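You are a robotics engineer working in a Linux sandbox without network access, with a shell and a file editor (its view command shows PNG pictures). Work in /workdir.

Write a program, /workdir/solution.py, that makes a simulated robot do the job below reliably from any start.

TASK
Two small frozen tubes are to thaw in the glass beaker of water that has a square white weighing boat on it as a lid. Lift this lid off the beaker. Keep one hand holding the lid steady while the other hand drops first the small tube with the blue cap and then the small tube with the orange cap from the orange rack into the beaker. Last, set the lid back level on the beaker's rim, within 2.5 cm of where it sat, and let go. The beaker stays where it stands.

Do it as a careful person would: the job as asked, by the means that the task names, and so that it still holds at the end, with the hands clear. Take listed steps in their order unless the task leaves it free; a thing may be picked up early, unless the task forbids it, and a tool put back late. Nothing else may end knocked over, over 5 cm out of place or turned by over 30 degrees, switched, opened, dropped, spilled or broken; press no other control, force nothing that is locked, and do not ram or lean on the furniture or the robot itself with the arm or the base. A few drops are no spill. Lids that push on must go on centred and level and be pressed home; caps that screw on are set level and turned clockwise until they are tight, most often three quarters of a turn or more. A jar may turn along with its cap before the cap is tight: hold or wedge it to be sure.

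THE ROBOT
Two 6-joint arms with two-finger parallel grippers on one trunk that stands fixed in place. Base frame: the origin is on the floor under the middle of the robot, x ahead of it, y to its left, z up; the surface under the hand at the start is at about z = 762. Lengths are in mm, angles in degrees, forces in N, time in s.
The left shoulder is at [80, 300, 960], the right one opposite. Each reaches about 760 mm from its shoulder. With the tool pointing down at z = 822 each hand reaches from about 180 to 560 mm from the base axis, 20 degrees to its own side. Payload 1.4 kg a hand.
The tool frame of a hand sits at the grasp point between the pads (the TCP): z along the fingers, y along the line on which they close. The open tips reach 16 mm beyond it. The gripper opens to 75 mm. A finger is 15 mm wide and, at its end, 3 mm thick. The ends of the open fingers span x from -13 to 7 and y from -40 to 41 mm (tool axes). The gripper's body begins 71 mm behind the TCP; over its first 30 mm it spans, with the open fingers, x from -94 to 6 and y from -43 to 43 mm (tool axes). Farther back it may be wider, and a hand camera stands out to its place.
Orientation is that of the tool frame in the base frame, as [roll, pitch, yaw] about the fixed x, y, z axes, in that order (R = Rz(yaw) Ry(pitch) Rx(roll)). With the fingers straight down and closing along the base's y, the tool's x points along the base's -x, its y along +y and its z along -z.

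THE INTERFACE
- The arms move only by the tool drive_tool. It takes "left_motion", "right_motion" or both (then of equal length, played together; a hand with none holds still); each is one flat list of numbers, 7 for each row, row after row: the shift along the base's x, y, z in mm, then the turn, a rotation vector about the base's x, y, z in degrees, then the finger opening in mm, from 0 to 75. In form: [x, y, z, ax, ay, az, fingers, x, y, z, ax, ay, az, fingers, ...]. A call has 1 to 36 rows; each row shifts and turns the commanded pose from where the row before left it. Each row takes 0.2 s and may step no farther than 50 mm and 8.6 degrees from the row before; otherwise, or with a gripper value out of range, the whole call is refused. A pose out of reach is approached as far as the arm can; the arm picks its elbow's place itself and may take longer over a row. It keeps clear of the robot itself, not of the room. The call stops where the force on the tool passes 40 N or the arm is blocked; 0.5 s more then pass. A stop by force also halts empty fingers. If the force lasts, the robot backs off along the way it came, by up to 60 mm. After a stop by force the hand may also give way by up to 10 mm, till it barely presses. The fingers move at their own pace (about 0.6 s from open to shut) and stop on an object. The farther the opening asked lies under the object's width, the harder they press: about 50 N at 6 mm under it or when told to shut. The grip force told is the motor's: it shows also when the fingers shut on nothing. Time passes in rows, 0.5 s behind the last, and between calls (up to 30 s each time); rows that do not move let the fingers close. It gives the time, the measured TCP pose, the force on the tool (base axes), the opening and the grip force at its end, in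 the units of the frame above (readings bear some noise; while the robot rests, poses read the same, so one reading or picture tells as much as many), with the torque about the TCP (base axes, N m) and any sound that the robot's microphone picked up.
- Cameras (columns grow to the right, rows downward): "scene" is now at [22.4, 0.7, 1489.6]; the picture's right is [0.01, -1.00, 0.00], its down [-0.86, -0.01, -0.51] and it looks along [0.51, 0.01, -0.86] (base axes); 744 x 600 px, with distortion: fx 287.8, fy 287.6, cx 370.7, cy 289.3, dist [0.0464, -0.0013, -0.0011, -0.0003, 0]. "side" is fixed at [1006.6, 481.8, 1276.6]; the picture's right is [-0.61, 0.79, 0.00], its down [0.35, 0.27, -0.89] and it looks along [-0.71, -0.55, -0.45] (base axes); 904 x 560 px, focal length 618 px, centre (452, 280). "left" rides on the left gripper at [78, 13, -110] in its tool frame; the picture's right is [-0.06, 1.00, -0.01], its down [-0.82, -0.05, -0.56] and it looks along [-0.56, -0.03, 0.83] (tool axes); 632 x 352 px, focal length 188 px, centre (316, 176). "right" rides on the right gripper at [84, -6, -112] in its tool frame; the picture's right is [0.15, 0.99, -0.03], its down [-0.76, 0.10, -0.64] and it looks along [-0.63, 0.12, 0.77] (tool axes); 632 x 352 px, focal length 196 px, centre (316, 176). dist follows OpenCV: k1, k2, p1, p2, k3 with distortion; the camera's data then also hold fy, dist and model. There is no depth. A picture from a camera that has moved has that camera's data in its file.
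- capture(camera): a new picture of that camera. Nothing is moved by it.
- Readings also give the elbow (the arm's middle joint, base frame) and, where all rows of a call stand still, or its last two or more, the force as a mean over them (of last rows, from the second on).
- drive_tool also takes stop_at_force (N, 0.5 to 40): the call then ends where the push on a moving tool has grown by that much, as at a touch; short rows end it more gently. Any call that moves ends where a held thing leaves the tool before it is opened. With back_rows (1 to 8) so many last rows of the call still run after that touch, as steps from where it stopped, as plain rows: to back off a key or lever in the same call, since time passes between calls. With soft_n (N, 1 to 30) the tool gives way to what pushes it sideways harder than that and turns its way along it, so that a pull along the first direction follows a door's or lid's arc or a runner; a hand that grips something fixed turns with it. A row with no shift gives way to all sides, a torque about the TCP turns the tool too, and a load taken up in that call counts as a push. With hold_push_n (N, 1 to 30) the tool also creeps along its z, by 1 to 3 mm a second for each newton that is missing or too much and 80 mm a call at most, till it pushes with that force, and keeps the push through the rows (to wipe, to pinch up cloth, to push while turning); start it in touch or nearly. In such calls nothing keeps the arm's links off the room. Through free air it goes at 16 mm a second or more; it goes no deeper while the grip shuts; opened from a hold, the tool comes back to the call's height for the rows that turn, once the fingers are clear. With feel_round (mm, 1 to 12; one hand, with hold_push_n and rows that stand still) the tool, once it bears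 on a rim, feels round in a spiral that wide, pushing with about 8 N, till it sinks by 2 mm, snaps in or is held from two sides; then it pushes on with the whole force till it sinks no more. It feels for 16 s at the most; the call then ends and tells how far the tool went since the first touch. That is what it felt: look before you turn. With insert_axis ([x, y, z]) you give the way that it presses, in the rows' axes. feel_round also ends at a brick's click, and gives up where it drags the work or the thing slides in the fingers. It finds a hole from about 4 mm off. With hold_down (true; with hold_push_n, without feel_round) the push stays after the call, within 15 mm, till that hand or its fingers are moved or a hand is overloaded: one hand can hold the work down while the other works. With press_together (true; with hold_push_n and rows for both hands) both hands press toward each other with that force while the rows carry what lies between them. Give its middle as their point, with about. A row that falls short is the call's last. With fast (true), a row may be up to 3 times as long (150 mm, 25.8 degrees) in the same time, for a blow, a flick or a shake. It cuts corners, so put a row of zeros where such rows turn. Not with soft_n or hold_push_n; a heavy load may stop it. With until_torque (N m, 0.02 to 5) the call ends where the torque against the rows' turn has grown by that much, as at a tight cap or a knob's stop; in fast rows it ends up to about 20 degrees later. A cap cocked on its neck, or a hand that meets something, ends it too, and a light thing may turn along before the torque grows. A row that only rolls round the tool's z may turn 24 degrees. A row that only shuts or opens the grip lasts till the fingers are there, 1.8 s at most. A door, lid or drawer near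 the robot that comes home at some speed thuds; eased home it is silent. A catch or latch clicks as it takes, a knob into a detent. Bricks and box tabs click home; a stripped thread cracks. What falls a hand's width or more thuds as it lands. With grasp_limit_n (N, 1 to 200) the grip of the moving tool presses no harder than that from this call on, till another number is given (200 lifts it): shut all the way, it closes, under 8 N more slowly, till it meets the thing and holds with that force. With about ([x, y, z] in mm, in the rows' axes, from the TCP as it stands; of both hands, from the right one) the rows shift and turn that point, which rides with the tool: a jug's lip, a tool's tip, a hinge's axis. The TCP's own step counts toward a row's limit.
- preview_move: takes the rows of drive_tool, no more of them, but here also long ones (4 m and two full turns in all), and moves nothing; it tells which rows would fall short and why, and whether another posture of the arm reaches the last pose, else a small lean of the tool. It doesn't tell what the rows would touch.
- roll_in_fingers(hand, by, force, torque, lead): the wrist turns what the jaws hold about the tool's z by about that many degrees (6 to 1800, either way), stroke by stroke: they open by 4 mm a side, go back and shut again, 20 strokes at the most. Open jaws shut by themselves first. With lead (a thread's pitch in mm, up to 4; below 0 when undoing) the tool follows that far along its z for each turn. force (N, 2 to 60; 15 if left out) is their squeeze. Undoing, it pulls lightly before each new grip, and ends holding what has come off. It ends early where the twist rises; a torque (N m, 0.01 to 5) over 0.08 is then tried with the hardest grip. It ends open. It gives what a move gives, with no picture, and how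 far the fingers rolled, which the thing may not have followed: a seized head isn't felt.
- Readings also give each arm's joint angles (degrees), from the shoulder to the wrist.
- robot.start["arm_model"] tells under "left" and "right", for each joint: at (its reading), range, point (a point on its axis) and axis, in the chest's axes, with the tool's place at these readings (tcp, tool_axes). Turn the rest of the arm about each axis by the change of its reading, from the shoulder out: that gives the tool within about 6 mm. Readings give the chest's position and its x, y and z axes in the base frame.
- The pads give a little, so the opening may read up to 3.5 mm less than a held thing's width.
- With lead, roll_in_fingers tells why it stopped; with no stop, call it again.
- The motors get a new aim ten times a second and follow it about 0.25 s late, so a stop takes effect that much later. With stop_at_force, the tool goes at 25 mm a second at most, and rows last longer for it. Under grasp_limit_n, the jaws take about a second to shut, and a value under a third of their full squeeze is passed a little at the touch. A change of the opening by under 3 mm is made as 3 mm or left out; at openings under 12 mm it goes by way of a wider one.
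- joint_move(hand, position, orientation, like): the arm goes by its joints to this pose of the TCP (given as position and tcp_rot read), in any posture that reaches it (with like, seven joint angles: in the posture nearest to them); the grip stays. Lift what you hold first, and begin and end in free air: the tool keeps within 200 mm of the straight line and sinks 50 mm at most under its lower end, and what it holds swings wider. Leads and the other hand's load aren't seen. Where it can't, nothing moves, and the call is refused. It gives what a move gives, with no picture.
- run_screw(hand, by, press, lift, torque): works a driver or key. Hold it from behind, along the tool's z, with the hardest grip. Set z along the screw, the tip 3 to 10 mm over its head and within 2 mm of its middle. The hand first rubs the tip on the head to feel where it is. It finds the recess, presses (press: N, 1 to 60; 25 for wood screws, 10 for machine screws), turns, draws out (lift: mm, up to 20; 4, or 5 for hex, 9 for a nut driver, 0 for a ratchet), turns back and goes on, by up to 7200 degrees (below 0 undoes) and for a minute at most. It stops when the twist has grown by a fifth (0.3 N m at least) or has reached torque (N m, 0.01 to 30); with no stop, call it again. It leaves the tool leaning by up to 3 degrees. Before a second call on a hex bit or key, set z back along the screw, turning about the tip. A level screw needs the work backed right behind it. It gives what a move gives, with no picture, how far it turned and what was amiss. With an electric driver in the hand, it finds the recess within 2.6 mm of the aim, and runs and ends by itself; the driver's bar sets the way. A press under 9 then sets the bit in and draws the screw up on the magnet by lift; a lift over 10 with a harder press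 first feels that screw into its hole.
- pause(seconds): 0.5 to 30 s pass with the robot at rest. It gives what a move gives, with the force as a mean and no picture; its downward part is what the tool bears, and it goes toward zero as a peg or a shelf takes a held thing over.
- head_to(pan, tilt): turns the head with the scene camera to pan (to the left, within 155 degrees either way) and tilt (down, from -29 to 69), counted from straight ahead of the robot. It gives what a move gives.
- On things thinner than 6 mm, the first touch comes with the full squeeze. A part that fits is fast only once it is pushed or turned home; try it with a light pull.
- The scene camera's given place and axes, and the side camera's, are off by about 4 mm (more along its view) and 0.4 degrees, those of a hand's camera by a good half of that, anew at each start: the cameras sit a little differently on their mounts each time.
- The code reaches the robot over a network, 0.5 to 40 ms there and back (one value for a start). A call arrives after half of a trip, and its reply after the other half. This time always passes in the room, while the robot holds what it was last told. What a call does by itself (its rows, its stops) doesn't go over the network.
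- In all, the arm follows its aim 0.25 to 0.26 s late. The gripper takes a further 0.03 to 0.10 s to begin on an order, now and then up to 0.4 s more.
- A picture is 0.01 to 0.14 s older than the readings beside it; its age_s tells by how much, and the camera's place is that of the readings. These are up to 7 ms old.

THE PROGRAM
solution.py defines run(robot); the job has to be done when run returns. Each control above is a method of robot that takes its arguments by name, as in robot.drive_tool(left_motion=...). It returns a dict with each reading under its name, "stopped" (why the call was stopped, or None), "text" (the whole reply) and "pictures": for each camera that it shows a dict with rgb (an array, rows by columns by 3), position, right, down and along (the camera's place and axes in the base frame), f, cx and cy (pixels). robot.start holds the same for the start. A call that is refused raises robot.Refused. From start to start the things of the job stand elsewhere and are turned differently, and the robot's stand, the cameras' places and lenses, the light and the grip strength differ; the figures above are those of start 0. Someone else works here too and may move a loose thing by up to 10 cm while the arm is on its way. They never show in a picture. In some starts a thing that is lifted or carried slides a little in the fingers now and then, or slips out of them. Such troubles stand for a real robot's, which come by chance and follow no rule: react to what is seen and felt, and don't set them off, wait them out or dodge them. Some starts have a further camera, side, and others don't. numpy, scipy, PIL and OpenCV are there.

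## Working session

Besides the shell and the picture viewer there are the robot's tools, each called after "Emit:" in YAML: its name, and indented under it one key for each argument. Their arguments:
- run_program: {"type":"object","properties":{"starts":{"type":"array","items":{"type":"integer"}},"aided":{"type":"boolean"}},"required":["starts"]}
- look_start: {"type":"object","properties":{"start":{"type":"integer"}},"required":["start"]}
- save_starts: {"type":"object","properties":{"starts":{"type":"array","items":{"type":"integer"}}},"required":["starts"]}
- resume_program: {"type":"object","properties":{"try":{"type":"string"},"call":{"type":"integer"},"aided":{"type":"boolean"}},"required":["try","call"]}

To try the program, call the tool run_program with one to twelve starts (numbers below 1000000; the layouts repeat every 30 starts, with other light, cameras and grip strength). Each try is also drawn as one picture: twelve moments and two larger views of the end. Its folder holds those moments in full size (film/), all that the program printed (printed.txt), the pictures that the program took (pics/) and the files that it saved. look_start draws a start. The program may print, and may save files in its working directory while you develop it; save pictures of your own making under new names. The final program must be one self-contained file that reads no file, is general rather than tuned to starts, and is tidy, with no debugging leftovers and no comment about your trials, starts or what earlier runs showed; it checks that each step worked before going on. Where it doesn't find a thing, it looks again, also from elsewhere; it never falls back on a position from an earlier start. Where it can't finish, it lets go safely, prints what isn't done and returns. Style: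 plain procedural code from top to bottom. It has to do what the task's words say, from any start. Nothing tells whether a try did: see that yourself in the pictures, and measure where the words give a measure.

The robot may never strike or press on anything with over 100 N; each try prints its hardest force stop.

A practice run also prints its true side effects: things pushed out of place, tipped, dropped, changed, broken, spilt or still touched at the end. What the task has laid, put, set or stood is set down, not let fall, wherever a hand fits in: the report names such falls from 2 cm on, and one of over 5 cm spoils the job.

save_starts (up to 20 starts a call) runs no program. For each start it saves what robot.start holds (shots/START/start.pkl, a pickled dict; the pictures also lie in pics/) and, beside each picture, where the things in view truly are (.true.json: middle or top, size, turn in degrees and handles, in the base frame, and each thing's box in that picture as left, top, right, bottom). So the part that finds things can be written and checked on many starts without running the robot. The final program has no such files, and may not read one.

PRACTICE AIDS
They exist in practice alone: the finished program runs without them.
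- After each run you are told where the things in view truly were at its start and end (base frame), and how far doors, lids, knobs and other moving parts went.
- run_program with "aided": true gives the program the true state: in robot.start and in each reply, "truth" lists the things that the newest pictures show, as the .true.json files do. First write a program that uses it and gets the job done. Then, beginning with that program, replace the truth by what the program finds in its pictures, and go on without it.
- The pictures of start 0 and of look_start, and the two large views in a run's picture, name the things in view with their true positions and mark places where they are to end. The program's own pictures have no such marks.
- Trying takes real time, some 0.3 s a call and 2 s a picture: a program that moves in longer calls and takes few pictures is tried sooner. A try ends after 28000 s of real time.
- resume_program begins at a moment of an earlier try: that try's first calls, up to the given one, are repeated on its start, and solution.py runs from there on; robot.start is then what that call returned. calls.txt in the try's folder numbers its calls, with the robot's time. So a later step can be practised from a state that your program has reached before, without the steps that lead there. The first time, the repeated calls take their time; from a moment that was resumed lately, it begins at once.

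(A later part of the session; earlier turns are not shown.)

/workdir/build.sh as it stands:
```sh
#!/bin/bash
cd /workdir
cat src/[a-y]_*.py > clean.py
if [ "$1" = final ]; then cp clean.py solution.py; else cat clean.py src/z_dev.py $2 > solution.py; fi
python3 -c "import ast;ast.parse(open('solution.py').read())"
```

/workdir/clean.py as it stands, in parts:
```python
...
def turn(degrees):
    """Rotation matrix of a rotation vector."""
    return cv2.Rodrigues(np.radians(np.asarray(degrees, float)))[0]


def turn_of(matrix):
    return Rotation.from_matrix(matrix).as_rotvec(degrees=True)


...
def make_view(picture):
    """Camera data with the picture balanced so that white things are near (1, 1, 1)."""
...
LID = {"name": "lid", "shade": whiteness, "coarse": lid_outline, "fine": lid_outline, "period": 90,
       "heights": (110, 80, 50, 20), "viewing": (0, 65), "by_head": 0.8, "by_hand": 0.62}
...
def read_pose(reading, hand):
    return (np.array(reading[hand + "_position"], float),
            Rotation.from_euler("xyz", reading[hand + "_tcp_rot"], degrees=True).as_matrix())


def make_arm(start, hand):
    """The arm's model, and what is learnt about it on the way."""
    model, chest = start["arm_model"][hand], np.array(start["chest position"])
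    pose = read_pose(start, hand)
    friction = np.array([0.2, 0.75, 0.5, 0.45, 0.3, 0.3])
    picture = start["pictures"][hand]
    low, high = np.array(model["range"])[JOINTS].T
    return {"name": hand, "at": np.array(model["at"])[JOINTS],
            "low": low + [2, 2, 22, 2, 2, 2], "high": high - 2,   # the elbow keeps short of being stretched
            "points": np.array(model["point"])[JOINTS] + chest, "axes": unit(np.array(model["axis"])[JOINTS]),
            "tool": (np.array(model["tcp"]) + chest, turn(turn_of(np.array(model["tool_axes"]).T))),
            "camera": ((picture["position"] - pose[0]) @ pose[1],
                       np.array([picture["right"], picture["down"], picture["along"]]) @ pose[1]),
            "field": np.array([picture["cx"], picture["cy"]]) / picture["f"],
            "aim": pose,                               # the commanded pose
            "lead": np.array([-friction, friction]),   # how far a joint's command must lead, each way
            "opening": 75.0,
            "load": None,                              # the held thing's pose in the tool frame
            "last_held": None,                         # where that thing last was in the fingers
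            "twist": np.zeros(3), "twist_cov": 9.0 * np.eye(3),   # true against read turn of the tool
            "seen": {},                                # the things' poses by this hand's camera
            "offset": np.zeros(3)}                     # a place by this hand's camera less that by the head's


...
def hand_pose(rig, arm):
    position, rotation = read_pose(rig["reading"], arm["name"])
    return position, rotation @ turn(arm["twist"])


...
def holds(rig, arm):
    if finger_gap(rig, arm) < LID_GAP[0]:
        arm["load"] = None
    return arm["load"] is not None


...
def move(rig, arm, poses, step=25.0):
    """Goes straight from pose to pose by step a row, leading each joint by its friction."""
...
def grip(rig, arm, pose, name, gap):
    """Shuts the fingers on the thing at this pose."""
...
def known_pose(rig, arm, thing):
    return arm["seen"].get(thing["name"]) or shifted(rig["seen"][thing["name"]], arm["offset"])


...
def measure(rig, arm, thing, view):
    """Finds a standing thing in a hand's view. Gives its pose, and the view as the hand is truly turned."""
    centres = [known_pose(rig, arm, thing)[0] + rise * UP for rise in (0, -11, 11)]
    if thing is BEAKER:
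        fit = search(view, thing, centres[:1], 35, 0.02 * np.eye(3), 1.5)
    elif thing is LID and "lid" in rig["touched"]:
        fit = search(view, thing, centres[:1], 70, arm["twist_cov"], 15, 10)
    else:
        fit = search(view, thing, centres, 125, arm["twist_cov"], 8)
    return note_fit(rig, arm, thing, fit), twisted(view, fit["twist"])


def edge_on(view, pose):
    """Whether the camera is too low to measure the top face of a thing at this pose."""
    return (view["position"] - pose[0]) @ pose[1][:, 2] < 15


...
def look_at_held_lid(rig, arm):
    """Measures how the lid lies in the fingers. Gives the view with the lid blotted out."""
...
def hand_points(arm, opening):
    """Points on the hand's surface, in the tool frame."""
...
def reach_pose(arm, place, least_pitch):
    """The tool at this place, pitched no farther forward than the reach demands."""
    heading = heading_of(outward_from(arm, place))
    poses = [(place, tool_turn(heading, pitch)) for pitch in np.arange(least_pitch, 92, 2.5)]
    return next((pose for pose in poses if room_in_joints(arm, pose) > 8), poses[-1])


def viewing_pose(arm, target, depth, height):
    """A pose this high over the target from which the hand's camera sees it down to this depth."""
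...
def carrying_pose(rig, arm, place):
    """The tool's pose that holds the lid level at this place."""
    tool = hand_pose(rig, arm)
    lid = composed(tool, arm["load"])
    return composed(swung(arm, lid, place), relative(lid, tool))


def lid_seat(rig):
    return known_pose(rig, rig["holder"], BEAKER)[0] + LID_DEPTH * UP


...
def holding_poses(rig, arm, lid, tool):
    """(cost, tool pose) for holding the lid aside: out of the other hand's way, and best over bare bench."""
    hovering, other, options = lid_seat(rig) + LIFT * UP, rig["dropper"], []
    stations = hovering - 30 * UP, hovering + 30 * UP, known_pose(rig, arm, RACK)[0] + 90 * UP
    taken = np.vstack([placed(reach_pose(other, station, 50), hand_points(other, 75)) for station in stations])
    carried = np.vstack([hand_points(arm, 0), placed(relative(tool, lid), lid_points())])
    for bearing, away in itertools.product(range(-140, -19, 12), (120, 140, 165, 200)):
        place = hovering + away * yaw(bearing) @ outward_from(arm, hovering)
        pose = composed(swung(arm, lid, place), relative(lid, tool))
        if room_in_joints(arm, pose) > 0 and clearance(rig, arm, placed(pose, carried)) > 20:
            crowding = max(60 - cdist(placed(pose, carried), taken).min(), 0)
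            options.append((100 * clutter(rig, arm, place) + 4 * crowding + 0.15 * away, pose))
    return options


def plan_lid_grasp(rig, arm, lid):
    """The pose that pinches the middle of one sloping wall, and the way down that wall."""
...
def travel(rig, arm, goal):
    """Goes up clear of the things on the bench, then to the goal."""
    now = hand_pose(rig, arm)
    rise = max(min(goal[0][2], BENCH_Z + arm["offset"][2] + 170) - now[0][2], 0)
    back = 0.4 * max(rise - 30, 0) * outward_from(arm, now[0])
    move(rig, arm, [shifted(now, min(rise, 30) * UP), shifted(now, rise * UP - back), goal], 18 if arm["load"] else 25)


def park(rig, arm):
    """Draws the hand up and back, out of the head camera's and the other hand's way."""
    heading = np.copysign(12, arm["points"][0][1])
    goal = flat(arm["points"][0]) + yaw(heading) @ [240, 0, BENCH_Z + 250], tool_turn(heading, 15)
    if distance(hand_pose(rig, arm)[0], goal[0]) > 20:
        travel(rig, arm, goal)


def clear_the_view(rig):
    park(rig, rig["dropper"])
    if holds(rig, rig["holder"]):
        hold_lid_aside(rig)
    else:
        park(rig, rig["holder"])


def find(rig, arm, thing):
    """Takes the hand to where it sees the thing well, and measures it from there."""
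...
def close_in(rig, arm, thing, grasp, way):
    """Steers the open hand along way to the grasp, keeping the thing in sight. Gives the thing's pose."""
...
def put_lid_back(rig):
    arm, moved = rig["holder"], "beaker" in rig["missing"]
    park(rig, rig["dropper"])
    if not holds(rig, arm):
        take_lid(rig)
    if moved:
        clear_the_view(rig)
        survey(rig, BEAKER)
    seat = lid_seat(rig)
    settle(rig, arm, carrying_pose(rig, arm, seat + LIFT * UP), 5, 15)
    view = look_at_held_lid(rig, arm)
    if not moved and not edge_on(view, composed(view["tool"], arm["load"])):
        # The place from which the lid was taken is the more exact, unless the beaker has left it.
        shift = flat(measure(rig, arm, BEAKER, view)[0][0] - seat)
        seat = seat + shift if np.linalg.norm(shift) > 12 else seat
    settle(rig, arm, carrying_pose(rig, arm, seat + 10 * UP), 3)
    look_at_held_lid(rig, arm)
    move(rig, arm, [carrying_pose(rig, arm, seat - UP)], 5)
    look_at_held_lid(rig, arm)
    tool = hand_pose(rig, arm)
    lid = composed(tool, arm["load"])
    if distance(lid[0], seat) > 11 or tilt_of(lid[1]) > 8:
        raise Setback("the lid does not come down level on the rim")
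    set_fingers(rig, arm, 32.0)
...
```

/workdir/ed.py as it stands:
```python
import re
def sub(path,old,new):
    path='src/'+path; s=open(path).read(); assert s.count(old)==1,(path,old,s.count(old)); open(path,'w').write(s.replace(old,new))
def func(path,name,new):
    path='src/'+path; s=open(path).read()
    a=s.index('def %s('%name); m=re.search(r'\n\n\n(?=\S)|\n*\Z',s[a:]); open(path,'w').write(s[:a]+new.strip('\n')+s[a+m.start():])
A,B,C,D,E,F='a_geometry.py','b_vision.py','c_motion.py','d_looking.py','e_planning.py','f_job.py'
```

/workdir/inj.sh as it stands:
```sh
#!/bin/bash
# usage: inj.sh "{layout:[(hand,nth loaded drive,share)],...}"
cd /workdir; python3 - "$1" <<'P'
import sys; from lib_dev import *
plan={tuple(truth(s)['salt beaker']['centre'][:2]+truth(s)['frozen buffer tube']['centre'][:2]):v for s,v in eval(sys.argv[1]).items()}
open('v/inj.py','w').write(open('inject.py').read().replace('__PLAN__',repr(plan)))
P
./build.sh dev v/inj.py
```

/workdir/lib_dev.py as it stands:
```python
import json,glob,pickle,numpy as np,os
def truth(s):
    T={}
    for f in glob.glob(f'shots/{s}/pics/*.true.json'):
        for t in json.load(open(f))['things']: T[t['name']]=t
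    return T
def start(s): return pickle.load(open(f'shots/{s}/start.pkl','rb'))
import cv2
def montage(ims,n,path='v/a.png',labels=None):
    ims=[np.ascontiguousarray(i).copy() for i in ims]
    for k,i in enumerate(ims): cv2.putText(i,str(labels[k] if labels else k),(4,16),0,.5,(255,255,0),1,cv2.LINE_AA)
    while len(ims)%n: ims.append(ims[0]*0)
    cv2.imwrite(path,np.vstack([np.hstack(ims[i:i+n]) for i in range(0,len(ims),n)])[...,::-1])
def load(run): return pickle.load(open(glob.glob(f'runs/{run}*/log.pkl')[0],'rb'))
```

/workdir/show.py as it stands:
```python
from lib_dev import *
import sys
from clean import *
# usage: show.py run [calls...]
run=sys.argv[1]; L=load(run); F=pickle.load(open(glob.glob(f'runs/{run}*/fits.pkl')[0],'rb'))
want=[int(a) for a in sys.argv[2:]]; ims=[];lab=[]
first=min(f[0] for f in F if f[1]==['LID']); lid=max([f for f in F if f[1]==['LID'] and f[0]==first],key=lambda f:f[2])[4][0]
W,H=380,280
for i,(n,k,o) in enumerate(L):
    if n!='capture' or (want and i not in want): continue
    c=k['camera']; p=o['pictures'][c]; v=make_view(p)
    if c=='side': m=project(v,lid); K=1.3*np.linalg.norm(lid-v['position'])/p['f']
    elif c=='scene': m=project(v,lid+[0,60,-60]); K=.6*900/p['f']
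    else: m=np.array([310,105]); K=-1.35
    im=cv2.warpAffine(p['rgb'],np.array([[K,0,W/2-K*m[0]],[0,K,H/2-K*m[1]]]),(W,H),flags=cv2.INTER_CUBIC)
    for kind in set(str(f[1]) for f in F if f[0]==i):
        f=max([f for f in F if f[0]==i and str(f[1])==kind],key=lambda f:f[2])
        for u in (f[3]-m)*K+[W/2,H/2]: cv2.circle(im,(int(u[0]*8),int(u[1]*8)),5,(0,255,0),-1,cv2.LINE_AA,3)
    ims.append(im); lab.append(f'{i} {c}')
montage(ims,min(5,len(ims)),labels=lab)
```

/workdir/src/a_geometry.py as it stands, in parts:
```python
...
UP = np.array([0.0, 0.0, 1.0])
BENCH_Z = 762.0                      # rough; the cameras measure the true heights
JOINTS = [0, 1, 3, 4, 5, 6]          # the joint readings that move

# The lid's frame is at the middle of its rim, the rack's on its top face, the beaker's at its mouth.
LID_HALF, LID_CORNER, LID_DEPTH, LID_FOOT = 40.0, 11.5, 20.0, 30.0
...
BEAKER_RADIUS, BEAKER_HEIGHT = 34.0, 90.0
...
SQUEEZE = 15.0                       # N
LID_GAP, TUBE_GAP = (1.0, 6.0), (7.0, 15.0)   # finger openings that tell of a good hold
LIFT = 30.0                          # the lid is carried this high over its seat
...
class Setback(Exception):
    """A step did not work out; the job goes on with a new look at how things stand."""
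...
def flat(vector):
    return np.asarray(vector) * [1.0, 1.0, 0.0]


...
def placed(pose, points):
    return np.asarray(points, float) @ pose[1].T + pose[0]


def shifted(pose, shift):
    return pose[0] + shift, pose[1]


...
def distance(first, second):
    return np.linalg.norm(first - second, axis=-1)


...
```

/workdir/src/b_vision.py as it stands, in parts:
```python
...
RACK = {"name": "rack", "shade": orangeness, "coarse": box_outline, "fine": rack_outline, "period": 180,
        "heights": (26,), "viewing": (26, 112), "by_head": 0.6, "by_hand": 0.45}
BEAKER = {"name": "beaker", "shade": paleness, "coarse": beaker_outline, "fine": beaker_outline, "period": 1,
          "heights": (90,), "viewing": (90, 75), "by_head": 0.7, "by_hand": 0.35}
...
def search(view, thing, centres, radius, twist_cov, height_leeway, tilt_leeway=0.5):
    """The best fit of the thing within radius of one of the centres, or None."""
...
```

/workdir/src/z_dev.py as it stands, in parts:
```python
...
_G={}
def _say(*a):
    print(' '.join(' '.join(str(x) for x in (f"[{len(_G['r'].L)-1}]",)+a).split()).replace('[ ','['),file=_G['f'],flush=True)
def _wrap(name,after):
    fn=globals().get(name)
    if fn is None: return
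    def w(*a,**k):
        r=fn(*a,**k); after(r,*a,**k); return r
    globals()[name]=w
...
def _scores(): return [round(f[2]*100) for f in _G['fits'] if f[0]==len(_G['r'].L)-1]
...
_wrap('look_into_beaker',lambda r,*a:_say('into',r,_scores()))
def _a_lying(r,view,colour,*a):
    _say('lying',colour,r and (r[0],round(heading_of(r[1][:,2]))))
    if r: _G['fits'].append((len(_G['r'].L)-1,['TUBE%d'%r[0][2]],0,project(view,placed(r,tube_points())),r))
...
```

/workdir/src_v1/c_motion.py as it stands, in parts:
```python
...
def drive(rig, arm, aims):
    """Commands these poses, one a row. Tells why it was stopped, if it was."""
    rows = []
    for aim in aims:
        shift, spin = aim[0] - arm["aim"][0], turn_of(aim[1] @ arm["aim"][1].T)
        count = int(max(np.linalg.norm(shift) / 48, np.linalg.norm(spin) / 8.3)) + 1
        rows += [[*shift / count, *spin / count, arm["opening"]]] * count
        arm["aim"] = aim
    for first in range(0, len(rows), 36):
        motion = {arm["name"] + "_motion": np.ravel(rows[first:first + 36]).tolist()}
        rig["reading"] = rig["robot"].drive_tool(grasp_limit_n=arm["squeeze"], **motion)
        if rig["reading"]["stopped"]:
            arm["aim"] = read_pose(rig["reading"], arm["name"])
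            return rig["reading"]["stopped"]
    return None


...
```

```bash
cd /workdir && grep -l '!!' runs/*/dev.txt | tr '\n' ' '; grep -h '!!' runs/*/dev.txt | cut -c1-210 | sort | uniq | head -20; python3 - <<'E'
from lib_dev import *
from clean import *
np.set_printoptions(precision=1,suppress=True)
L=load('018_start165'); aim=read_pose(L[0][2],'left')
for i,(n,k,o) in enumerate(L[:80]):
    if 'left_motion' in k:
        rows=np.reshape(k['left_motion'],(-1,7))
        for r in rows: aim=aim[0]+r[:3],turn(r[3:6])@aim[1]
        p=read_pose(o,'left')
        if i in (36,38,45,46,48,51,62,64,65,67,69,72): print(i,len(rows),p[0]-aim[0],turn_of(p[1]@aim[1].T))
print([l for l in L[65][2]['text'].split('\n') if not l.startswith(('left_','right_'))], [k for k in L[65][2]])
E
```

```text
runs/005_start3/dev.txt runs/009_start60/dev.txt runs/009_start65/dev.txt runs/009_start67/dev.txt runs/009_start79/dev.txt runs/011_start63/dev.txt runs/011_start70/dev.txt runs/011_start75/dev.txt runs/011_start79/dev.txt runs/012_start66/dev.txt runs/012_start79/dev.txt runs/016_start154/dev.txt runs/017_start160/dev.txt runs/017_start79/dev.txt runs/018_start123/dev.txt runs/018_start165/dev.txt [101]   !! None ['stops so far: 1, the hardest at 49 N'] []
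[120] !! stopped in row 8 (left hand): the held thing left the tool; the commanded pose is now the measured one []
[18] !! None ['heard: thud']
[20] !! None ['heard: thud']
[30] !! None ['heard: thud']
[31] !! None ['heard: thud']
[33] !! None ['heard: thud']
[40]   !! stopped in row 12 (left hand): the force on the tool passed its limit at 49 N (the readings are from after the stop); the commanded pose is now the measured one ['stops so far: 1, the hardest at 49 N'
[43]   !! None ['stops so far: 1, the hardest at 49 N'] []
[43] !! stopped in row 1 (left hand): the force on the tool passed its limit at 40 N (the readings are from after the stop); the commanded pose is now the measured one []
[44]   !! None ['stops so far: 1, the hardest at 49 N'] []
[45]   !! None ['stops so far: 1, the hardest at 49 N'] []
[45] !! stopped in row 9 (left hand): the held thing left the tool; the commanded pose is now the measured one []
[46] !! None ['left hand out of reach, approached as far as the arm can: row 23 (row 23: the arm would meet the other arm; short by 6.0 mm and 1.0 degrees)']
[47]   !! None ['stops so far: 1, the hardest at 49 N'] []
[49]   !! None ['stops so far: 1, the hardest at 49 N'] []
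[50]   !! None ['stops so far: 1, the hardest at 49 N'] []
[51]   !! None ['stops so far: 1, the hardest at 49 N'] []
[51] !! None ['heard: thud']
[52]   !! None ['stops so far: 1, the hardest at 49 N'] []
36 11 [-0.7  1.2 -0.9] [-0.1  0.2  0.2]
38 9 [-1.   0.5  0.5] [-0.1 -0.   0.1]
45 10 [-0.9  0.3 -1.5] [0.  0.2 0.1]
46 25 [-3.3  7.5  0.1] [ 0.1 -0.   0.8]
48 14 [-4.4  7.3 -5. ] [-0.1  0.7  0.1]
51 9 [-6.   7.8 -8.4] [0.3 1.1 0. ]
62 5 [-2.8  4.4 -2.9] [-0.3  0.   0. ]
64 8 [-3.7  5.5 -4. ] [0.1 0.2 0.2]
65 11 [11.8 -4.3 -2.8] [-5.3 -7.2  0.4]
67 17 [ 7.  -5.8 -7.3] [-0.3 -7.9  0.3]
69 8 [  7.1  -6.6 -12.8] [-1.  -7.5 -0. ]
72 14 [12.1 -5.4 -6.5] [-0.6 -8.2  0.3]
['t: 121.6', 'left hand out of reach, approached as far as the arm can: row 7 (row 7: the arm would meet the other arm; short by 10.0 mm and 5.0 degrees)', "left joints allow a turn about the tool's z of: [0.0, -120.0]", 'chest position: [-0.3, -0.0, 960.1]', 'chest axes: [[1.0, 0.0, 0.0], [0.0, 1.0, 0.0], [0.0, 0.0, 1.0]]', 'head pan, tilt: [-0.1, 53.9]'] ['stopped', 'text', 't', 'left_position', 'left_tcp_rot', 'left_wrist_force', 'left_torque', 'left_width', 'left_gripper_force', 'left_joint angles', 'left_elbow', 'left hand out of reach, approached as far as the arm can', 'right_position', 'right_tcp_rot', 'right_wrist_force', 'right_torque', 'right_width', 'right_gripper_force', 'right_joint angles', 'right_elbow', "left joints allow a turn about the tool's z of", 'chest position', 'chest axes', 'head pan, tilt', 'truth', 'pictures']
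```

```bash
cd /workdir && python3 - <<'E'
from ed import *
sub(A,'''JOINTS = [0, 1, 3, 4, 5, 6]          # the joint readings that move
''','''JOINTS = [0, 1, 3, 4, 5, 6]          # the joint readings that move
FRICTION = np.array([0.2, 0.75, 0.5, 0.45, 0.3, 0.3])   # degrees by which they lag behind their command
''')
sub(C,'''    friction = np.array([0.2, 0.75, 0.5, 0.45, 0.3, 0.3])
''','')
sub(C,'np.array([-friction, friction])','np.array([-FRICTION, FRICTION])')
func(C,'drive','''
def reset_aim(rig, arm):
    """Takes the measured pose for the commanded one."""
    arm["aim"], arm["lead"] = read_pose(rig["reading"], arm["name"]), np.array([-FRICTION, FRICTION])


def drive(rig, arm, aims):
    """Commands these poses, one a row."""
    rows, fell_short = [], False
    for aim in aims:
        shift, spin = aim[0] - arm["aim"][0], turn_of(aim[1] @ arm["aim"][1].T)
        count = int(max(np.linalg.norm(shift) / 48, np.linalg.norm(spin) / 8.3)) + 1
        rows += [[*shift / count, *spin / count, arm["opening"]]] * count
        arm["aim"] = aim
    for first in range(0, len(rows), 36):
        motion = {arm["name"] + "_motion": np.ravel(rows[first:first + 36]).tolist()}
        rig["reading"] = rig["robot"].drive_tool(grasp_limit_n=SQUEEZE, **motion)
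        fell_short = fell_short or "out of reach" in rig["reading"]["text"]
        if fell_short or rig["reading"]["stopped"]:
            reset_aim(rig, arm)
        if arm["load"]:
            arm["last_held"] = placed(hand_pose(rig, arm), arm["load"][0])
        if rig["reading"]["stopped"]:
            raise Setback(rig["reading"]["stopped"])
    if arm["load"] and not holds(rig, arm):
        raise Setback(f"the {arm['name']} hand lost what it held")
''')
sub(C,'''    rows, fell_short = [], False
    for aim in aims:
        shift, spin = aim[0] - arm["aim"][0], turn_of(aim[1] @ arm["aim"][1].T)
''','''    rows, fell_short = [], False
    for last, aim in zip([arm["aim"]] + aims, aims):
        shift, spin = aim[0] - last[0], turn_of(aim[1] @ last[1].T)
''')
sub(C,'''        arm["aim"] = aim
''','')
sub(C,'''        fell_short = fell_short or''','''        arm["aim"] = aims[-1]
        fell_short = fell_short or''')
sub(E,''' 18 if arm["load"] else 25)
''',''' 18 if arm["load"] else 25)
    if distance(hand_pose(rig, arm)[0], goal[0]) > 10:
        reset_aim(rig, arm)
''')
sub(E,'''    stations = hovering - 30 * UP, hovering + 30 * UP, known_pose(rig, arm, RACK)[0] + 90 * UP
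    taken = np.vstack([placed(reach_pose(other, station, 50), hand_points(other, 75)) for station in stations])
''','''    places = hovering - 30 * UP, hovering + 30 * UP, known_pose(rig, arm, RACK)[0] + 90 * UP
    stations = [reach_pose(other, place, 50) for place in places]
    stations.append(viewing_pose(other, known_pose(rig, arm, BEAKER)[0], *BEAKER["viewing"]))
    taken = np.vstack([placed(station, hand_points(other, 75)) for station in stations])
''')
sub(D,'centres[:1], 35, 0.02','centres[:1], 35 + 15 * (rig["setbacks"] % 3), 0.02')
sub(F,'''        # The place from which the lid was taken is the more exact, unless the beaker has left it.
        shift = flat(measure(rig, arm, BEAKER, view)[0][0] - seat)
        seat = seat + shift if np.linalg.norm(shift) > 12 else seat
''','''        check_beaker(rig, arm, view)
''')
sub(D,'''def edge_on(''','''def check_beaker(rig, arm, view):
    """Makes sure that the beaker still stands where the lid was taken from it."""
    beaker = known_pose(rig, arm, BEAKER)[0]
    fit = search(view, BEAKER, [beaker], 35, 0.02 * np.eye(3), 1.5)
    if fit is None or distance(flat(fit["pose"][0]), flat(beaker)) > 12:
        rig["missing"].add("beaker")
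        raise Setback("the beaker does not show in its place under the lid")


def edge_on(''')
E
./build.sh; cat t_place.py
```

```text
from lib_dev import *
from clean import *
import time
ims=[];lab=[]
for s in range(20):
    ds=[d for d in sorted(glob.glob('runs/0*')) if int(d.split('start')[1])%30==s and os.path.exists(d+'/log.pkl')]
    L=pickle.load(open(ds[-1]+'/log.pkl','rb')); st=L[0][2]
    pic=[o['pictures']['scene'] for n,k,o in L if n=='capture' and k['camera']=='scene'][0]; v=make_view(pic)
    rig={'holder':make_arm(st,'right'),'dropper':make_arm(st,'left'),'seen':{}}
    for th in (LID,RACK): 
        f=search(v,th,[np.array([540,0,762.+th['heights'][0]])],480,np.eye(3),.1); rig['seen'][th['name']]=aligned(th,f['pose'],f['pose'])
    lid=rig['seen']['lid']; rig['seen']['beaker']=shifted(lid,-20*UP); rig['overview']=without(v,[placed(lid,1.1*lid_points())]); arm=rig['holder']
    t=time.time(); g,_=plan_lid_grasp(rig,arm,lid); arm['load']=relative(g,lid)
    rig['reading']={'right_position':g[0]+30*UP,'right_tcp_rot':Rotation.from_matrix(g[1]).as_euler('xyz',degrees=True)}
    tool=cheapest(holding_poses(rig,arm,lid,g)); p=composed(tool,arm['load'])[0]; t=time.time()-t
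    G=plane_grid(np.array([580,-130,762.]),330,3)
    im=np.clip(sample(pic['rgb'].astype(float),project(v,G))*1.3,0,255).astype(np.uint8)
    px=lambda q:tuple(((q[:2]-[250,-460])/3).astype(int).tolist())
    for q in placed(tool,np.vstack([hand_points(arm,0),placed(arm['load'],lid_points())])): cv2.circle(im,px(q),0,(0,255,0),1)
    for q in placed(reach_pose(rig['dropper'],lid[0],50),hand_points(rig['dropper'],75)): cv2.circle(im,px(q),0,(255,0,255),1)
    ims.append(im.transpose(1,0,2)[::-1,::-1]); lab.append(f'{s} p{180-tilt_of(g[1]):.0f} c{clutter(rig,arm,p):.2f} r{room_in_joints(arm,tool):.0f} {t:.1f}s')
montage(ims,7,labels=lab)Traceback (most recent call last):
  File "<stdin>", line 47, in <module>
  File "/workdir/ed.py", line 3, in sub
    path='src/'+path; s=open(path).read(); assert s.count(old)==1,(path,old,s.count(old)); open(path,'w').write(s.replace(old,new))
                                                  ^^^^^^^^^^^^^^^
AssertionError: ('src/e_planning.py', ' 18 if arm["load"] else 25)\n', 0)
```

```bash
cd /workdir && python3 - <<'E'
from ed import *
sub(F,''' 18 if arm["load"] else 25)
''',''' 18 if arm["load"] else 25)
    if distance(hand_pose(rig, arm)[0], goal[0]) > 10:
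        reset_aim(rig, arm)
''')
sub(E,'''    stations = hovering - 30 * UP, hovering + 30 * UP, known_pose(rig, arm, RACK)[0] + 90 * UP
    taken = np.vstack([placed(reach_pose(other, station, 50), hand_points(other, 75)) for station in stations])
''','''    places = hovering - 30 * UP, hovering + 30 * UP, known_pose(rig, arm, RACK)[0] + 90 * UP
    stations = [reach_pose(other, place, 50) for place in places]
    stations.append(viewing_pose(other, known_pose(rig, arm, BEAKER)[0], *BEAKER["viewing"]))
    taken = np.vstack([placed(station, hand_points(other, 75)) for station in stations])
''')
sub(D,'centres[:1], 35, 0.02','centres[:1], 35 + 15 * (rig["setbacks"] % 3), 0.02')
sub(F,'''        # The place from which the lid was taken is the more exact, unless the beaker has left it.
        shift = flat(measure(rig, arm, BEAKER, view)[0][0] - seat)
        seat = seat + shift if np.linalg.norm(shift) > 12 else seat
''','''        check_beaker(rig, arm, view)
''')
sub(F,'''    if moved:
        clear_the_view(rig)
''','''    if moved:
        rig["missing"].discard("beaker")
        clear_the_view(rig)
''')
sub(D,'''def edge_on(''','''def check_beaker(rig, arm, view):
    """Makes sure that the beaker still stands where the lid was taken from it."""
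    beaker = known_pose(rig, arm, BEAKER)[0]
    fit = search(view, BEAKER, [beaker], 35, 0.02 * np.eye(3), 1.5)
    if fit is None or distance(flat(fit["pose"][0]), flat(beaker)) > 12:
        rig["missing"].add("beaker")
        raise Setback("the beaker does not show in its place under the lid")


def edge_on(''')
s=open('src/z_dev.py').read()
s=s.replace("def _a_lying","_wrap('check_beaker',lambda r,rig,arm,v:_say('checked',max([f for f in _G['fits'][-4:] if f[1]==['BEAKER']],key=lambda f:f[2])[4][0]-known_pose(rig,arm,BEAKER)[0],_scores()[7:]))\ndef _a_lying")
open('src/z_dev.py','w').write(s)
E
./build.sh; python3 t_place.py; cat > t_hb.py <<'E'
from lib_dev import *
from clean import *
for d in sorted(glob.glob('runs/0*')):
    if d[5:8]<'009' or d[5:8] in('010','014'): continue
    L=pickle.load(open(d+'/log.pkl','rb'))
    P=[(i,o['pictures']['scene']) for i,(n,k,o) in enumerate(L) if n=='capture' and k['camera']=='scene']
    if len(P)<4: continue
    lid=search(make_view(P[0][1]),LID,[np.array([540,0,872.])],480,np.eye(3),.1)['pose'][0]
    print(d[5:].replace('start',''),end=' ')
    for i,p in [P[3],P[-1]][:len(P)-3]:
        if i<10: continue
        f=search(make_view(p),dict(BEAKER,by_head=.3),[lid-20*UP],150,np.eye(3),.1)
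        print(f and f"{np.round(f['pose'][0]-lid)[:2].astype(int).tolist()} {f['score']*100:.0f}",end=' ')
    print('|',end=' ')
E
python3 t_hb.py
```

```text
009_60 [1, -1] 90 | 009_65 [2, 1] 89 | 009_67 [2, -1] 89 [2, -1] 87 | 009_68 [-1, 0] 62 | 009_79 [1, 0] 87 [2, -1] 83 | 011_61 [3, 0] 93 [3, 0] 94 | 011_63 [1, -1] 93 | 011_67 [2, -1] 83 [2, -1] 83 | 011_70 [1, -1] 89 [1, -1] 91 | 011_75 [2, 0] 87 [2, 0] 81 | 011_79 [1, -1] 89 [7, -12] 91 | 012_61 [2, 1] 96 [2, 0] 94 | 012_64 [1, 1] 91 [1, 0] 87 | 012_66 [1, 0] 91 [-1, -3] 89 | 012_79 [1, -1] 83 [1, -1] 83 | 013_101 [-1, 1] 76 | 013_104 [0, 1] 89 | 013_92 [1, -2] 93 [1, -2] 91 | 015_123 [0, 0] 80 [0, 0] 80 | 016_152 [1, -1] 89 [1, -1] 87 | 016_154 [1, 0] 89 [1, -1] 87 | 016_160 [-1, -1] 81 | 016_162 [3, 2] 61 | 016_165 [1, 0] 92 | 016_79 [1, -1] 83 [1, -1] 83 | 017_152 [1, 0] 91 | 017_154 [1, 1] 94 | 017_160 [1, 0] 94 | 017_162 [1, 1] 91 | 017_165 [1, 0] 81 | 017_79 [1, -1] 83 | 018_123 [0, -1] 78 | 018_165 [1, 0] 89 | 018_187 [2, -1] 85 | 018_60 [2, -2] 89 | 
```

View /workdir/v/a.png

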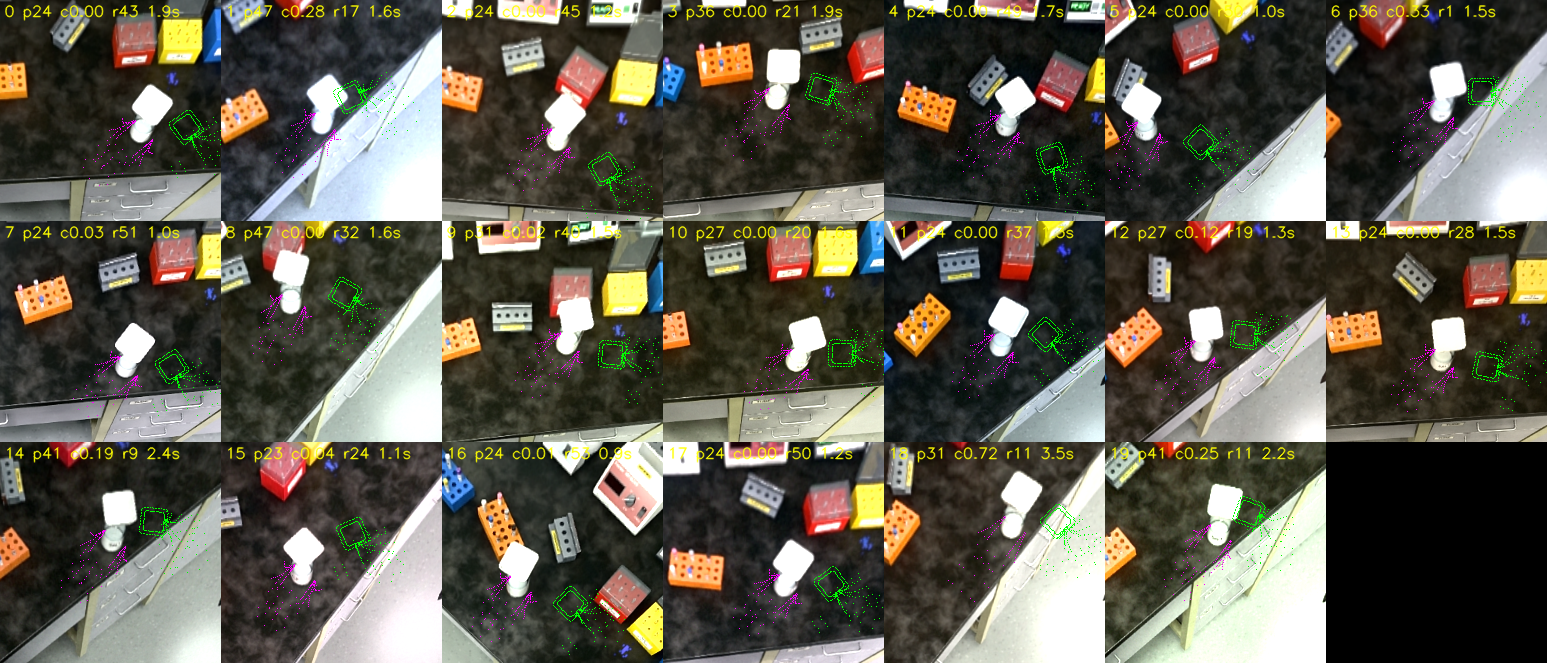

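```bash
cd /workdir && python3 - <<'E'
from ed import *
func(F,'take_lid','''
def take_lid(rig):
    """Picks the lid up from wherever it lies, and lifts it to the carrying height."""
    arm, seated = rig["holder"], "lid" not in rig["touched"]
    park(rig, rig["dropper"])
    rough, _ = find(rig, arm, LID)
    if seated:
        arm["seen"]["beaker"] = shifted(rough, -LID_DEPTH * UP)
    elif rough[0][2] < known_pose(rig, arm, BEAKER)[0][2] - BEAKER_HEIGHT + 5:
        raise Setback("the lid lies upside down")
    arm["opening"] = 32.0
    lid = close_in(rig, arm, LID, *plan_lid_grasp(rig, arm, rough))
    if seated:
        arm["seen"]["beaker"] = shifted(lid, -LID_DEPTH * UP)
        arm["offset"] = arm["offset"] + lid[0] - rough[0]
    grip(rig, arm, lid, "lid", LID_GAP)
    rig["missing"].add("lid")
    raised = shifted(hand_pose(rig, arm), 20 * UP)
    move(rig, arm, [raised, carrying_pose(rig, arm, flat(lid[0]) + (lid_seat(rig)[2] + LIFT) * UP)], 8)
    look_at_held_lid(rig, arm)
''')
E
./inj.sh "{15:[('lid',2,.4)],9:[('beaker last',15,-20)],13:[('beaker last',-60,50),('rack early blue',25,20)],16:[('lid late',40,-30),('beaker orange',-50,-40)]}" && echo ok
```

```text
ok
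```

Emit:
run_program:
  starts: [165,189,193,196]
  aided: true

```text
start 165: the program ran to its end; ended at 259 s after 115 calls; force stops 0; side effects: boat s1 tipped; picture: runs/019_start165/film.png
truly, at the start (base frame, mm): weighing boat middle [514.0, -49.0, 852.0], turned -138.0 degrees; frozen buffer tube middle [433.0, 267.0, 776.0], turned 115.0 degrees; salt beaker middle [514.0, -49.0, 797.0], turned -138.0 degrees; master mix tube middle [476.0, 245.0, 776.0], turned 8.0 degrees; water blank tube cap middle [390.0, 288.0, 800.0], turned -51.0 degrees; frozen buffer tube cap middle [433.0, 267.0, 800.0], turned 115.0 degrees; cell suspension tube cap middle [310.0, 372.0, 800.0], turned -22.0 degrees; water blank tube middle [390.0, 288.0, 776.0], turned -51.0 degrees; primer tube cap middle [411.0, 331.0, 800.0], turned -37.0 degrees; library tube cap middle [271.0, 400.0, 800.0], turned -16.0 degrees; master mix tube cap middle [476.0, 245.0, 800.0], turned 8.0 degrees; light balance tube cap middle [454.0, 310.0, 800.0], turned -43.0 degrees; cell suspension tube middle [310.0, 372.0, 776.0], turned -22.0 degrees; primer tube middle [411.0, 331.0, 776.0], turned -37.0 degrees; digest tube cap middle [338.0, 411.0, 800.0], turned -58.0 degrees; library tube middle [271.0, 400.0, 776.0], turned -16.0 degrees
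truly, at the end (base frame, mm): weighing boat middle [735.0, -105.0, 762.0], turned -71.0 degrees; frozen buffer tube middle [433.0, 267.0, 776.0], turned 115.0 degrees; salt beaker middle [514.0, -49.0, 797.0], turned -138.0 degrees; master mix tube middle [476.0, 245.0, 776.0], turned 8.0 degrees; cell suspension tube cap middle [310.0, 372.0, 800.0], turned -22.0 degrees; library tube cap middle [271.0, 400.0, 800.0], turned -16.0 degrees; digest tube cap middle [338.0, 411.0, 800.0], turned -58.0 degrees; fresh tube cap middle [299.0, 439.0, 800.0], turned -52.0 degrees; dna tube cap middle [232.0, 427.0, 800.0], turned -60.0 degrees; cell suspension tube middle [310.0, 372.0, 776.0], turned -22.0 degrees; water blank tube cap middle [390.0, 288.0, 800.0], turned -51.0 degrees; primer tube cap middle [411.0, 331.0, 800.0], turned -37.0 degrees; bead tube cap middle [259.0, 466.0, 800.0], turned -46.0 degrees; library tube middle [271.0, 400.0, 776.0], turned -16.0 degrees; digest tube middle [338.0, 411.0, 776.0], turned -58.0 degrees; sample rack middle [294.0, 412.0, 765.0], turned -35.0 degrees
truly, parts that move: small tip box lid turns from 0 (shut) to 115 (open) degrees: -0 at the start, -0 to -0 on the way, -0 at the end; top tube drawer slides from 0 (shut) to 440 (open) mm: 0 at the start, 0 to 0 on the way, 0 at the end
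Setback: injected drop
Setback: the right hand stays 19 mm from where it should go
Setback: the right hand stays 20 mm from where it should go
Setback: the lid is no longer where it was
Setback: the right hand stays 18 mm from where it should go
Setback: the right hand stays 17 mm from where it should go
Setback: the right hand stays 22 mm from where it should go
Setback: the lid is no longer where it was
Setback: the lid lies upside down
Setback: the right hand stays 23 mm from where it should go
Not done: the tube with the blue cap is not in the beaker; the tube with the orange cap is not in the beaker; the lid is not back on the beaker

start 189: the program ran to its end; ended at 132 s after 74 calls; force stops 0; side effects: none; picture: runs/019_start189/film.png
truly, at the start (base frame, mm): weighing boat middle [537.0, -168.0, 857.0], turned 11.0 degrees; frozen buffer tube middle [512.0, 178.0, 780.0], turned 97.0 degrees; salt beaker middle [537.0, -168.0, 802.0], turned 11.0 degrees; master mix tube middle [526.0, 132.0, 780.0], turned -138.0 degrees; water blank tube cap middle [498.0, 224.0, 805.0], turned -98.0 degrees; cell suspension tube cap middle [508.0, 363.0, 805.0], turned -68.0 degrees; water blank tube middle [498.0, 224.0, 780.0], turned -98.0 degrees; cell suspension tube middle [508.0, 363.0, 780.0], turned -68.0 degrees; library tube cap middle [501.0, 410.0, 805.0], turned -62.0 degrees; primer tube cap middle [544.0, 237.0, 805.0], turned -84.0 degrees; frozen buffer tube cap middle [512.0, 178.0, 805.0], turned 97.0 degrees; library tube middle [501.0, 410.0, 780.0], turned -62.0 degrees; digest tube cap middle [556.0, 370.0, 805.0], turned -104.0 degrees; primer tube middle [544.0, 237.0, 780.0], turned -84.0 degrees; sample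 rack middle [526.0, 402.0, 770.0], turned -81.0 degrees; dna tube cap middle [493.0, 458.0, 805.0], turned -106.0 degrees
truly, at the end (base frame, mm): weighing boat middle [540.0, -167.0, 857.0], turned 12.0 degrees; frozen buffer tube middle [547.0, -162.0, 766.0], turned 56.0 degrees; salt beaker middle [537.0, -167.0, 802.0], turned 11.0 degrees; master mix tube middle [534.0, -175.0, 766.0], turned -137.0 degrees; cell suspension tube cap middle [508.0, 363.0, 805.0], turned -68.0 degrees; library tube cap middle [501.0, 410.0, 805.0], turned -62.0 degrees; dna tube cap middle [493.0, 458.0, 805.0], turned -106.0 degrees; water blank tube cap middle [498.0, 224.0, 805.0], turned -98.0 degrees; cell suspension tube middle [508.0, 363.0, 780.0], turned -68.0 degrees; library tube middle [501.0, 410.0, 780.0], turned -62.0 degrees; dna tube middle [493.0, 458.0, 780.0], turned -106.0 degrees; digest tube cap middle [556.0, 370.0, 805.0], turned -104.0 degrees; water blank tube middle [498.0, 224.0, 780.0], turned -98.0 degrees; fresh tube cap middle [548.0, 418.0, 805.0], turned -98.0 degrees; sample rack middle [526.0, 402.0, 770.0], turned -81.0 degrees; bead tube cap middle [541.0, 465.0, 805.0], turned -92.0 degrees
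truly, parts that move: small tip box lid turns from 0 (shut) to 115 (open) degrees: -0 at the start, -0 to -0 on the way, -0 at the end; medium tip box lid turns from 0 (shut) to 115 (open) degrees: 105.1 at the start, 105.1 to 105.1 on the way, 105.1 at the end
Setback: the beaker does not show in its place under the lid
Done: both tubes are in the beaker, and the lid is back on it.

start 193: the program ran to its end; ended at 134 s after 75 calls; force stops 0; side effects: none; picture: runs/019_start193/film.png
truly, at the start (base frame, mm): weighing boat middle [489.0, -134.0, 867.0], turned -83.0 degrees; frozen buffer tube middle [542.0, 130.0, 791.0], turned 149.0 degrees; salt beaker middle [489.0, -134.0, 812.0], turned -83.0 degrees; master mix tube middle [550.0, 83.0, 791.0], turned -116.0 degrees; cell suspension tube cap middle [530.0, 306.0, 816.0], turned -70.0 degrees; library tube cap middle [525.0, 354.0, 816.0], turned -64.0 degrees; cell suspension tube middle [530.0, 306.0, 791.0], turned -70.0 degrees; library tube middle [525.0, 354.0, 791.0], turned -64.0 degrees; dna tube cap middle [519.0, 402.0, 816.0], turned -108.0 degrees; dna tube middle [519.0, 402.0, 791.0], turned -108.0 degrees; sample rack middle [550.0, 345.0, 780.0], turned -83.0 degrees; digest tube cap middle [578.0, 312.0, 816.0], turned -106.0 degrees; water blank tube cap middle [534.0, 177.0, 816.0], turned -105.0 degrees; fresh tube cap middle [573.0, 359.0, 816.0], turned -100.0 degrees; digest tube middle [578.0, 312.0, 791.0], turned -106.0 degrees; water blank tube middle [534.0, 177.0, 791.0], turned -105.0 degrees
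truly, at the end (base frame, mm): weighing boat middle [490.0, -133.0, 867.0], turned -83.0 degrees; frozen buffer tube middle [489.0, -140.0, 777.0], turned 50.0 degrees; salt beaker middle [489.0, -134.0, 812.0], turned -83.0 degrees; master mix tube middle [499.0, -131.0, 777.0], turned -133.0 degrees; dna tube cap middle [519.0, 402.0, 816.0], turned -108.0 degrees; library tube cap middle [525.0, 354.0, 816.0], turned -64.0 degrees; cell suspension tube cap middle [530.0, 306.0, 816.0], turned -70.0 degrees; dna tube middle [519.0, 402.0, 791.0], turned -108.0 degrees; library tube middle [525.0, 354.0, 791.0], turned -64.0 degrees; cell suspension tube middle [530.0, 306.0, 791.0], turned -70.0 degrees; bead tube cap middle [567.0, 407.0, 816.0], turned -94.0 degrees; fresh tube cap middle [573.0, 359.0, 816.0], turned -100.0 degrees; sample rack middle [550.0, 345.0, 780.0], turned -83.0 degrees; digest tube cap middle [578.0, 312.0, 816.0], turned -106.0 degrees; water blank tube cap middle [532.0, 178.0, 816.0], turned -105.0 degrees; bead tube middle [567.0, 407.0, 791.0], turned -94.0 degrees
truly, parts that move: small tip box lid turns from 0 (shut) to 115 (open) degrees: -0 at the start, -0 to -0 on the way, -0 at the end
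Setback: the beaker does not show in its place under the lid
Done: both tubes are in the beaker, and the lid is back on it.

start 196: the program ran to its end; ended at 155 s after 86 calls; force stops 0; side effects: none; picture: runs/019_start196/film.png
truly, at the start (base frame, mm): weighing boat middle [475.0, -22.0, 859.0], turned 61.0 degrees; frozen buffer tube middle [637.0, 53.0, 783.0], turned -166.0 degrees; salt beaker middle [475.0, -22.0, 804.0], turned 61.0 degrees; master mix tube middle [593.0, 34.0, 783.0], turned -73.0 degrees; small tip box lid middle [432.0, -317.0, 818.0], turned to -0.0 degrees (shut 0.0, open 115.0); small pipette tip middle [406.0, -311.0, 785.0], turned -44.0 degrees; small pipette tip middle [408.0, -345.0, 785.0], turned -44.0 degrees; small pipette tip middle [440.0, -309.0, 785.0], turned -44.0 degrees; small pipette tip middle [438.0, -275.0, 785.0], turned -44.0 degrees; small tip box middle [432.0, -318.0, 780.0], turned -132.0 degrees; small pipette tip middle [442.0, -343.0, 785.0], turned -44.0 degrees; small pipette tip middle [474.0, -307.0, 785.0], turned -44.0 degrees; medium pipette tip middle [349.0, -373.0, 786.0], turned -44.0 degrees; medium pipette tip middle [382.0, -408.0, 786.0], turned -44.0 degrees; medium pipette tip middle [348.0, -407.0, 786.0], turned -44.0 degrees; medium pipette tip middle [314.0, -406.0, 786.0], turned -44.0 degrees
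truly, at the end (base frame, mm): weighing boat middle [476.0, -19.0, 859.0], turned 61.0 degrees; frozen buffer tube middle [478.0, -17.0, 769.0], turned -110.0 degrees; salt beaker middle [475.0, -22.0, 804.0], turned 61.0 degrees; master mix tube middle [475.0, -29.0, 774.0], turned -137.0 degrees; medium tip box lid middle [387.0, -467.0, 841.0], turned to 105.1 degrees (shut 0.0, open 115.0); medium pipette tip middle [349.0, -373.0, 786.0], turned -44.0 degrees; medium pipette tip middle [314.0, -406.0, 786.0], turned -44.0 degrees; medium pipette tip middle [348.0, -407.0, 786.0], turned -44.0 degrees; medium pipette tip middle [313.0, -440.0, 786.0], turned -44.0 degrees; small tip box lid middle [432.0, -317.0, 818.0], turned to -0.0 degrees (shut 0.0, open 115.0); large pipette tip middle [252.0, -470.0, 797.0], turned -44.0 degrees; medium pipette tip middle [382.0, -408.0, 786.0], turned -44.0 degrees; medium pipette tip middle [347.0, -441.0, 786.0], turned -44.0 degrees; medium tip box middle [339.0, -415.0, 781.0], turned -137.0 degrees; small pipette tip middle [406.0, -311.0, 785.0], turned -44.0 degrees; large pipette tip middle [287.0, -503.0, 797.0], turned -44.0 degrees
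truly, parts that move: small tip box lid turns from 0 (shut) to 115 (open) degrees: -0 at the start, -0 to -0 on the way, -0 at the end; medium tip box lid turns from 0 (shut) to 115 (open) degrees: 105.1 at the start, 105.1 to 105.1 on the way, 105.1 at the end
Setback: the lid is no longer where it was
Setback: the beaker does not show in its place under the lid
Done: both tubes are in the beaker, and the lid is back on it.
```

```bash
cd /workdir && for r in 019_start165 016_start165; do grep -E "seen right lid|INJECT|SETBACK" runs/$r/dev.txt | sed -E 's/^\[[0-9]+\] seen right lid \[[^ ]+ +[^ ]+ +([0-9]+)[^]]*\] y-?[0-9]+ t([0-9]+) ([0-9]+).*/\1:\3/; s/.*SETBACK.*/|/; s/.*INJECT.*//' | tr '\n' ' '; echo; done; grep -E "survey|beaker|INJ|checked" runs/019_start196/dev.txt | cut -c1-120; python3 show.py 019_start165 $(grep "seen right lid" runs/019_start165/dev.txt | sed -n 5,9p | grep -o '^\[[0-9]*' | tr -d '[')
```

```text
861:89 859:91 857:90 857:96  | 753:91 754:67 759:73 | 753:90 754:72 758:67 | 754:89 755:68 | 754:89 755:69 758:69 | 754:90 756:71 759:71 | 754:86 755:66 758:65 | 754:89 | 752:87 | 753:87 755:76 757:83 | 
861:88 858:90 858:93 857:96  | 754:91 | 757:93 755:92 759:76 761:78 | 756:92 758:79 760:75 | 757:92 757:78 760:78 | 756:92 757:78 760:75 | 758:89 756:76 759:79 | 756:90 | 756:91 | 756:90 | 
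[4] survey rack [635.4 26.3 788. ] y24 t0 [77, 60, 64, 33]
[5] survey lid [472.8 -21. 872. ] y61 t0 [95, 47, 37, 34]
[8] INJECT ('lid late', 40, -30)
[38] seen left beaker [474.5 -11.2 847.8] y-6 t0 90 tw [-2.6 -3. 1.9] [90, 47]
[40] seen left beaker [476.6 -9.3 847.9] y-2 t0 87 tw [-2.6 -3. 1.9] [87, 3]
[59] INJECT ('beaker orange', -50, -40)
[61] seen left beaker [479.8 -8.2 848. ] y-1 t0 70 tw [-2.5 -3.3 1.8] [70, 8]
[63] seen left beaker [476.3 -11.1 848. ] y-4 t0 76 tw [-2.5 -3.3 1.8] [76, 5, 51]
[74] SETBACK the beaker does not show in its place under the lid [100, 92, 92, 33, 35, 29, 9, 24]
[76] survey beaker [474.8 -20.8 852. ] y61 t0 [81, 29, 24, 44]
```

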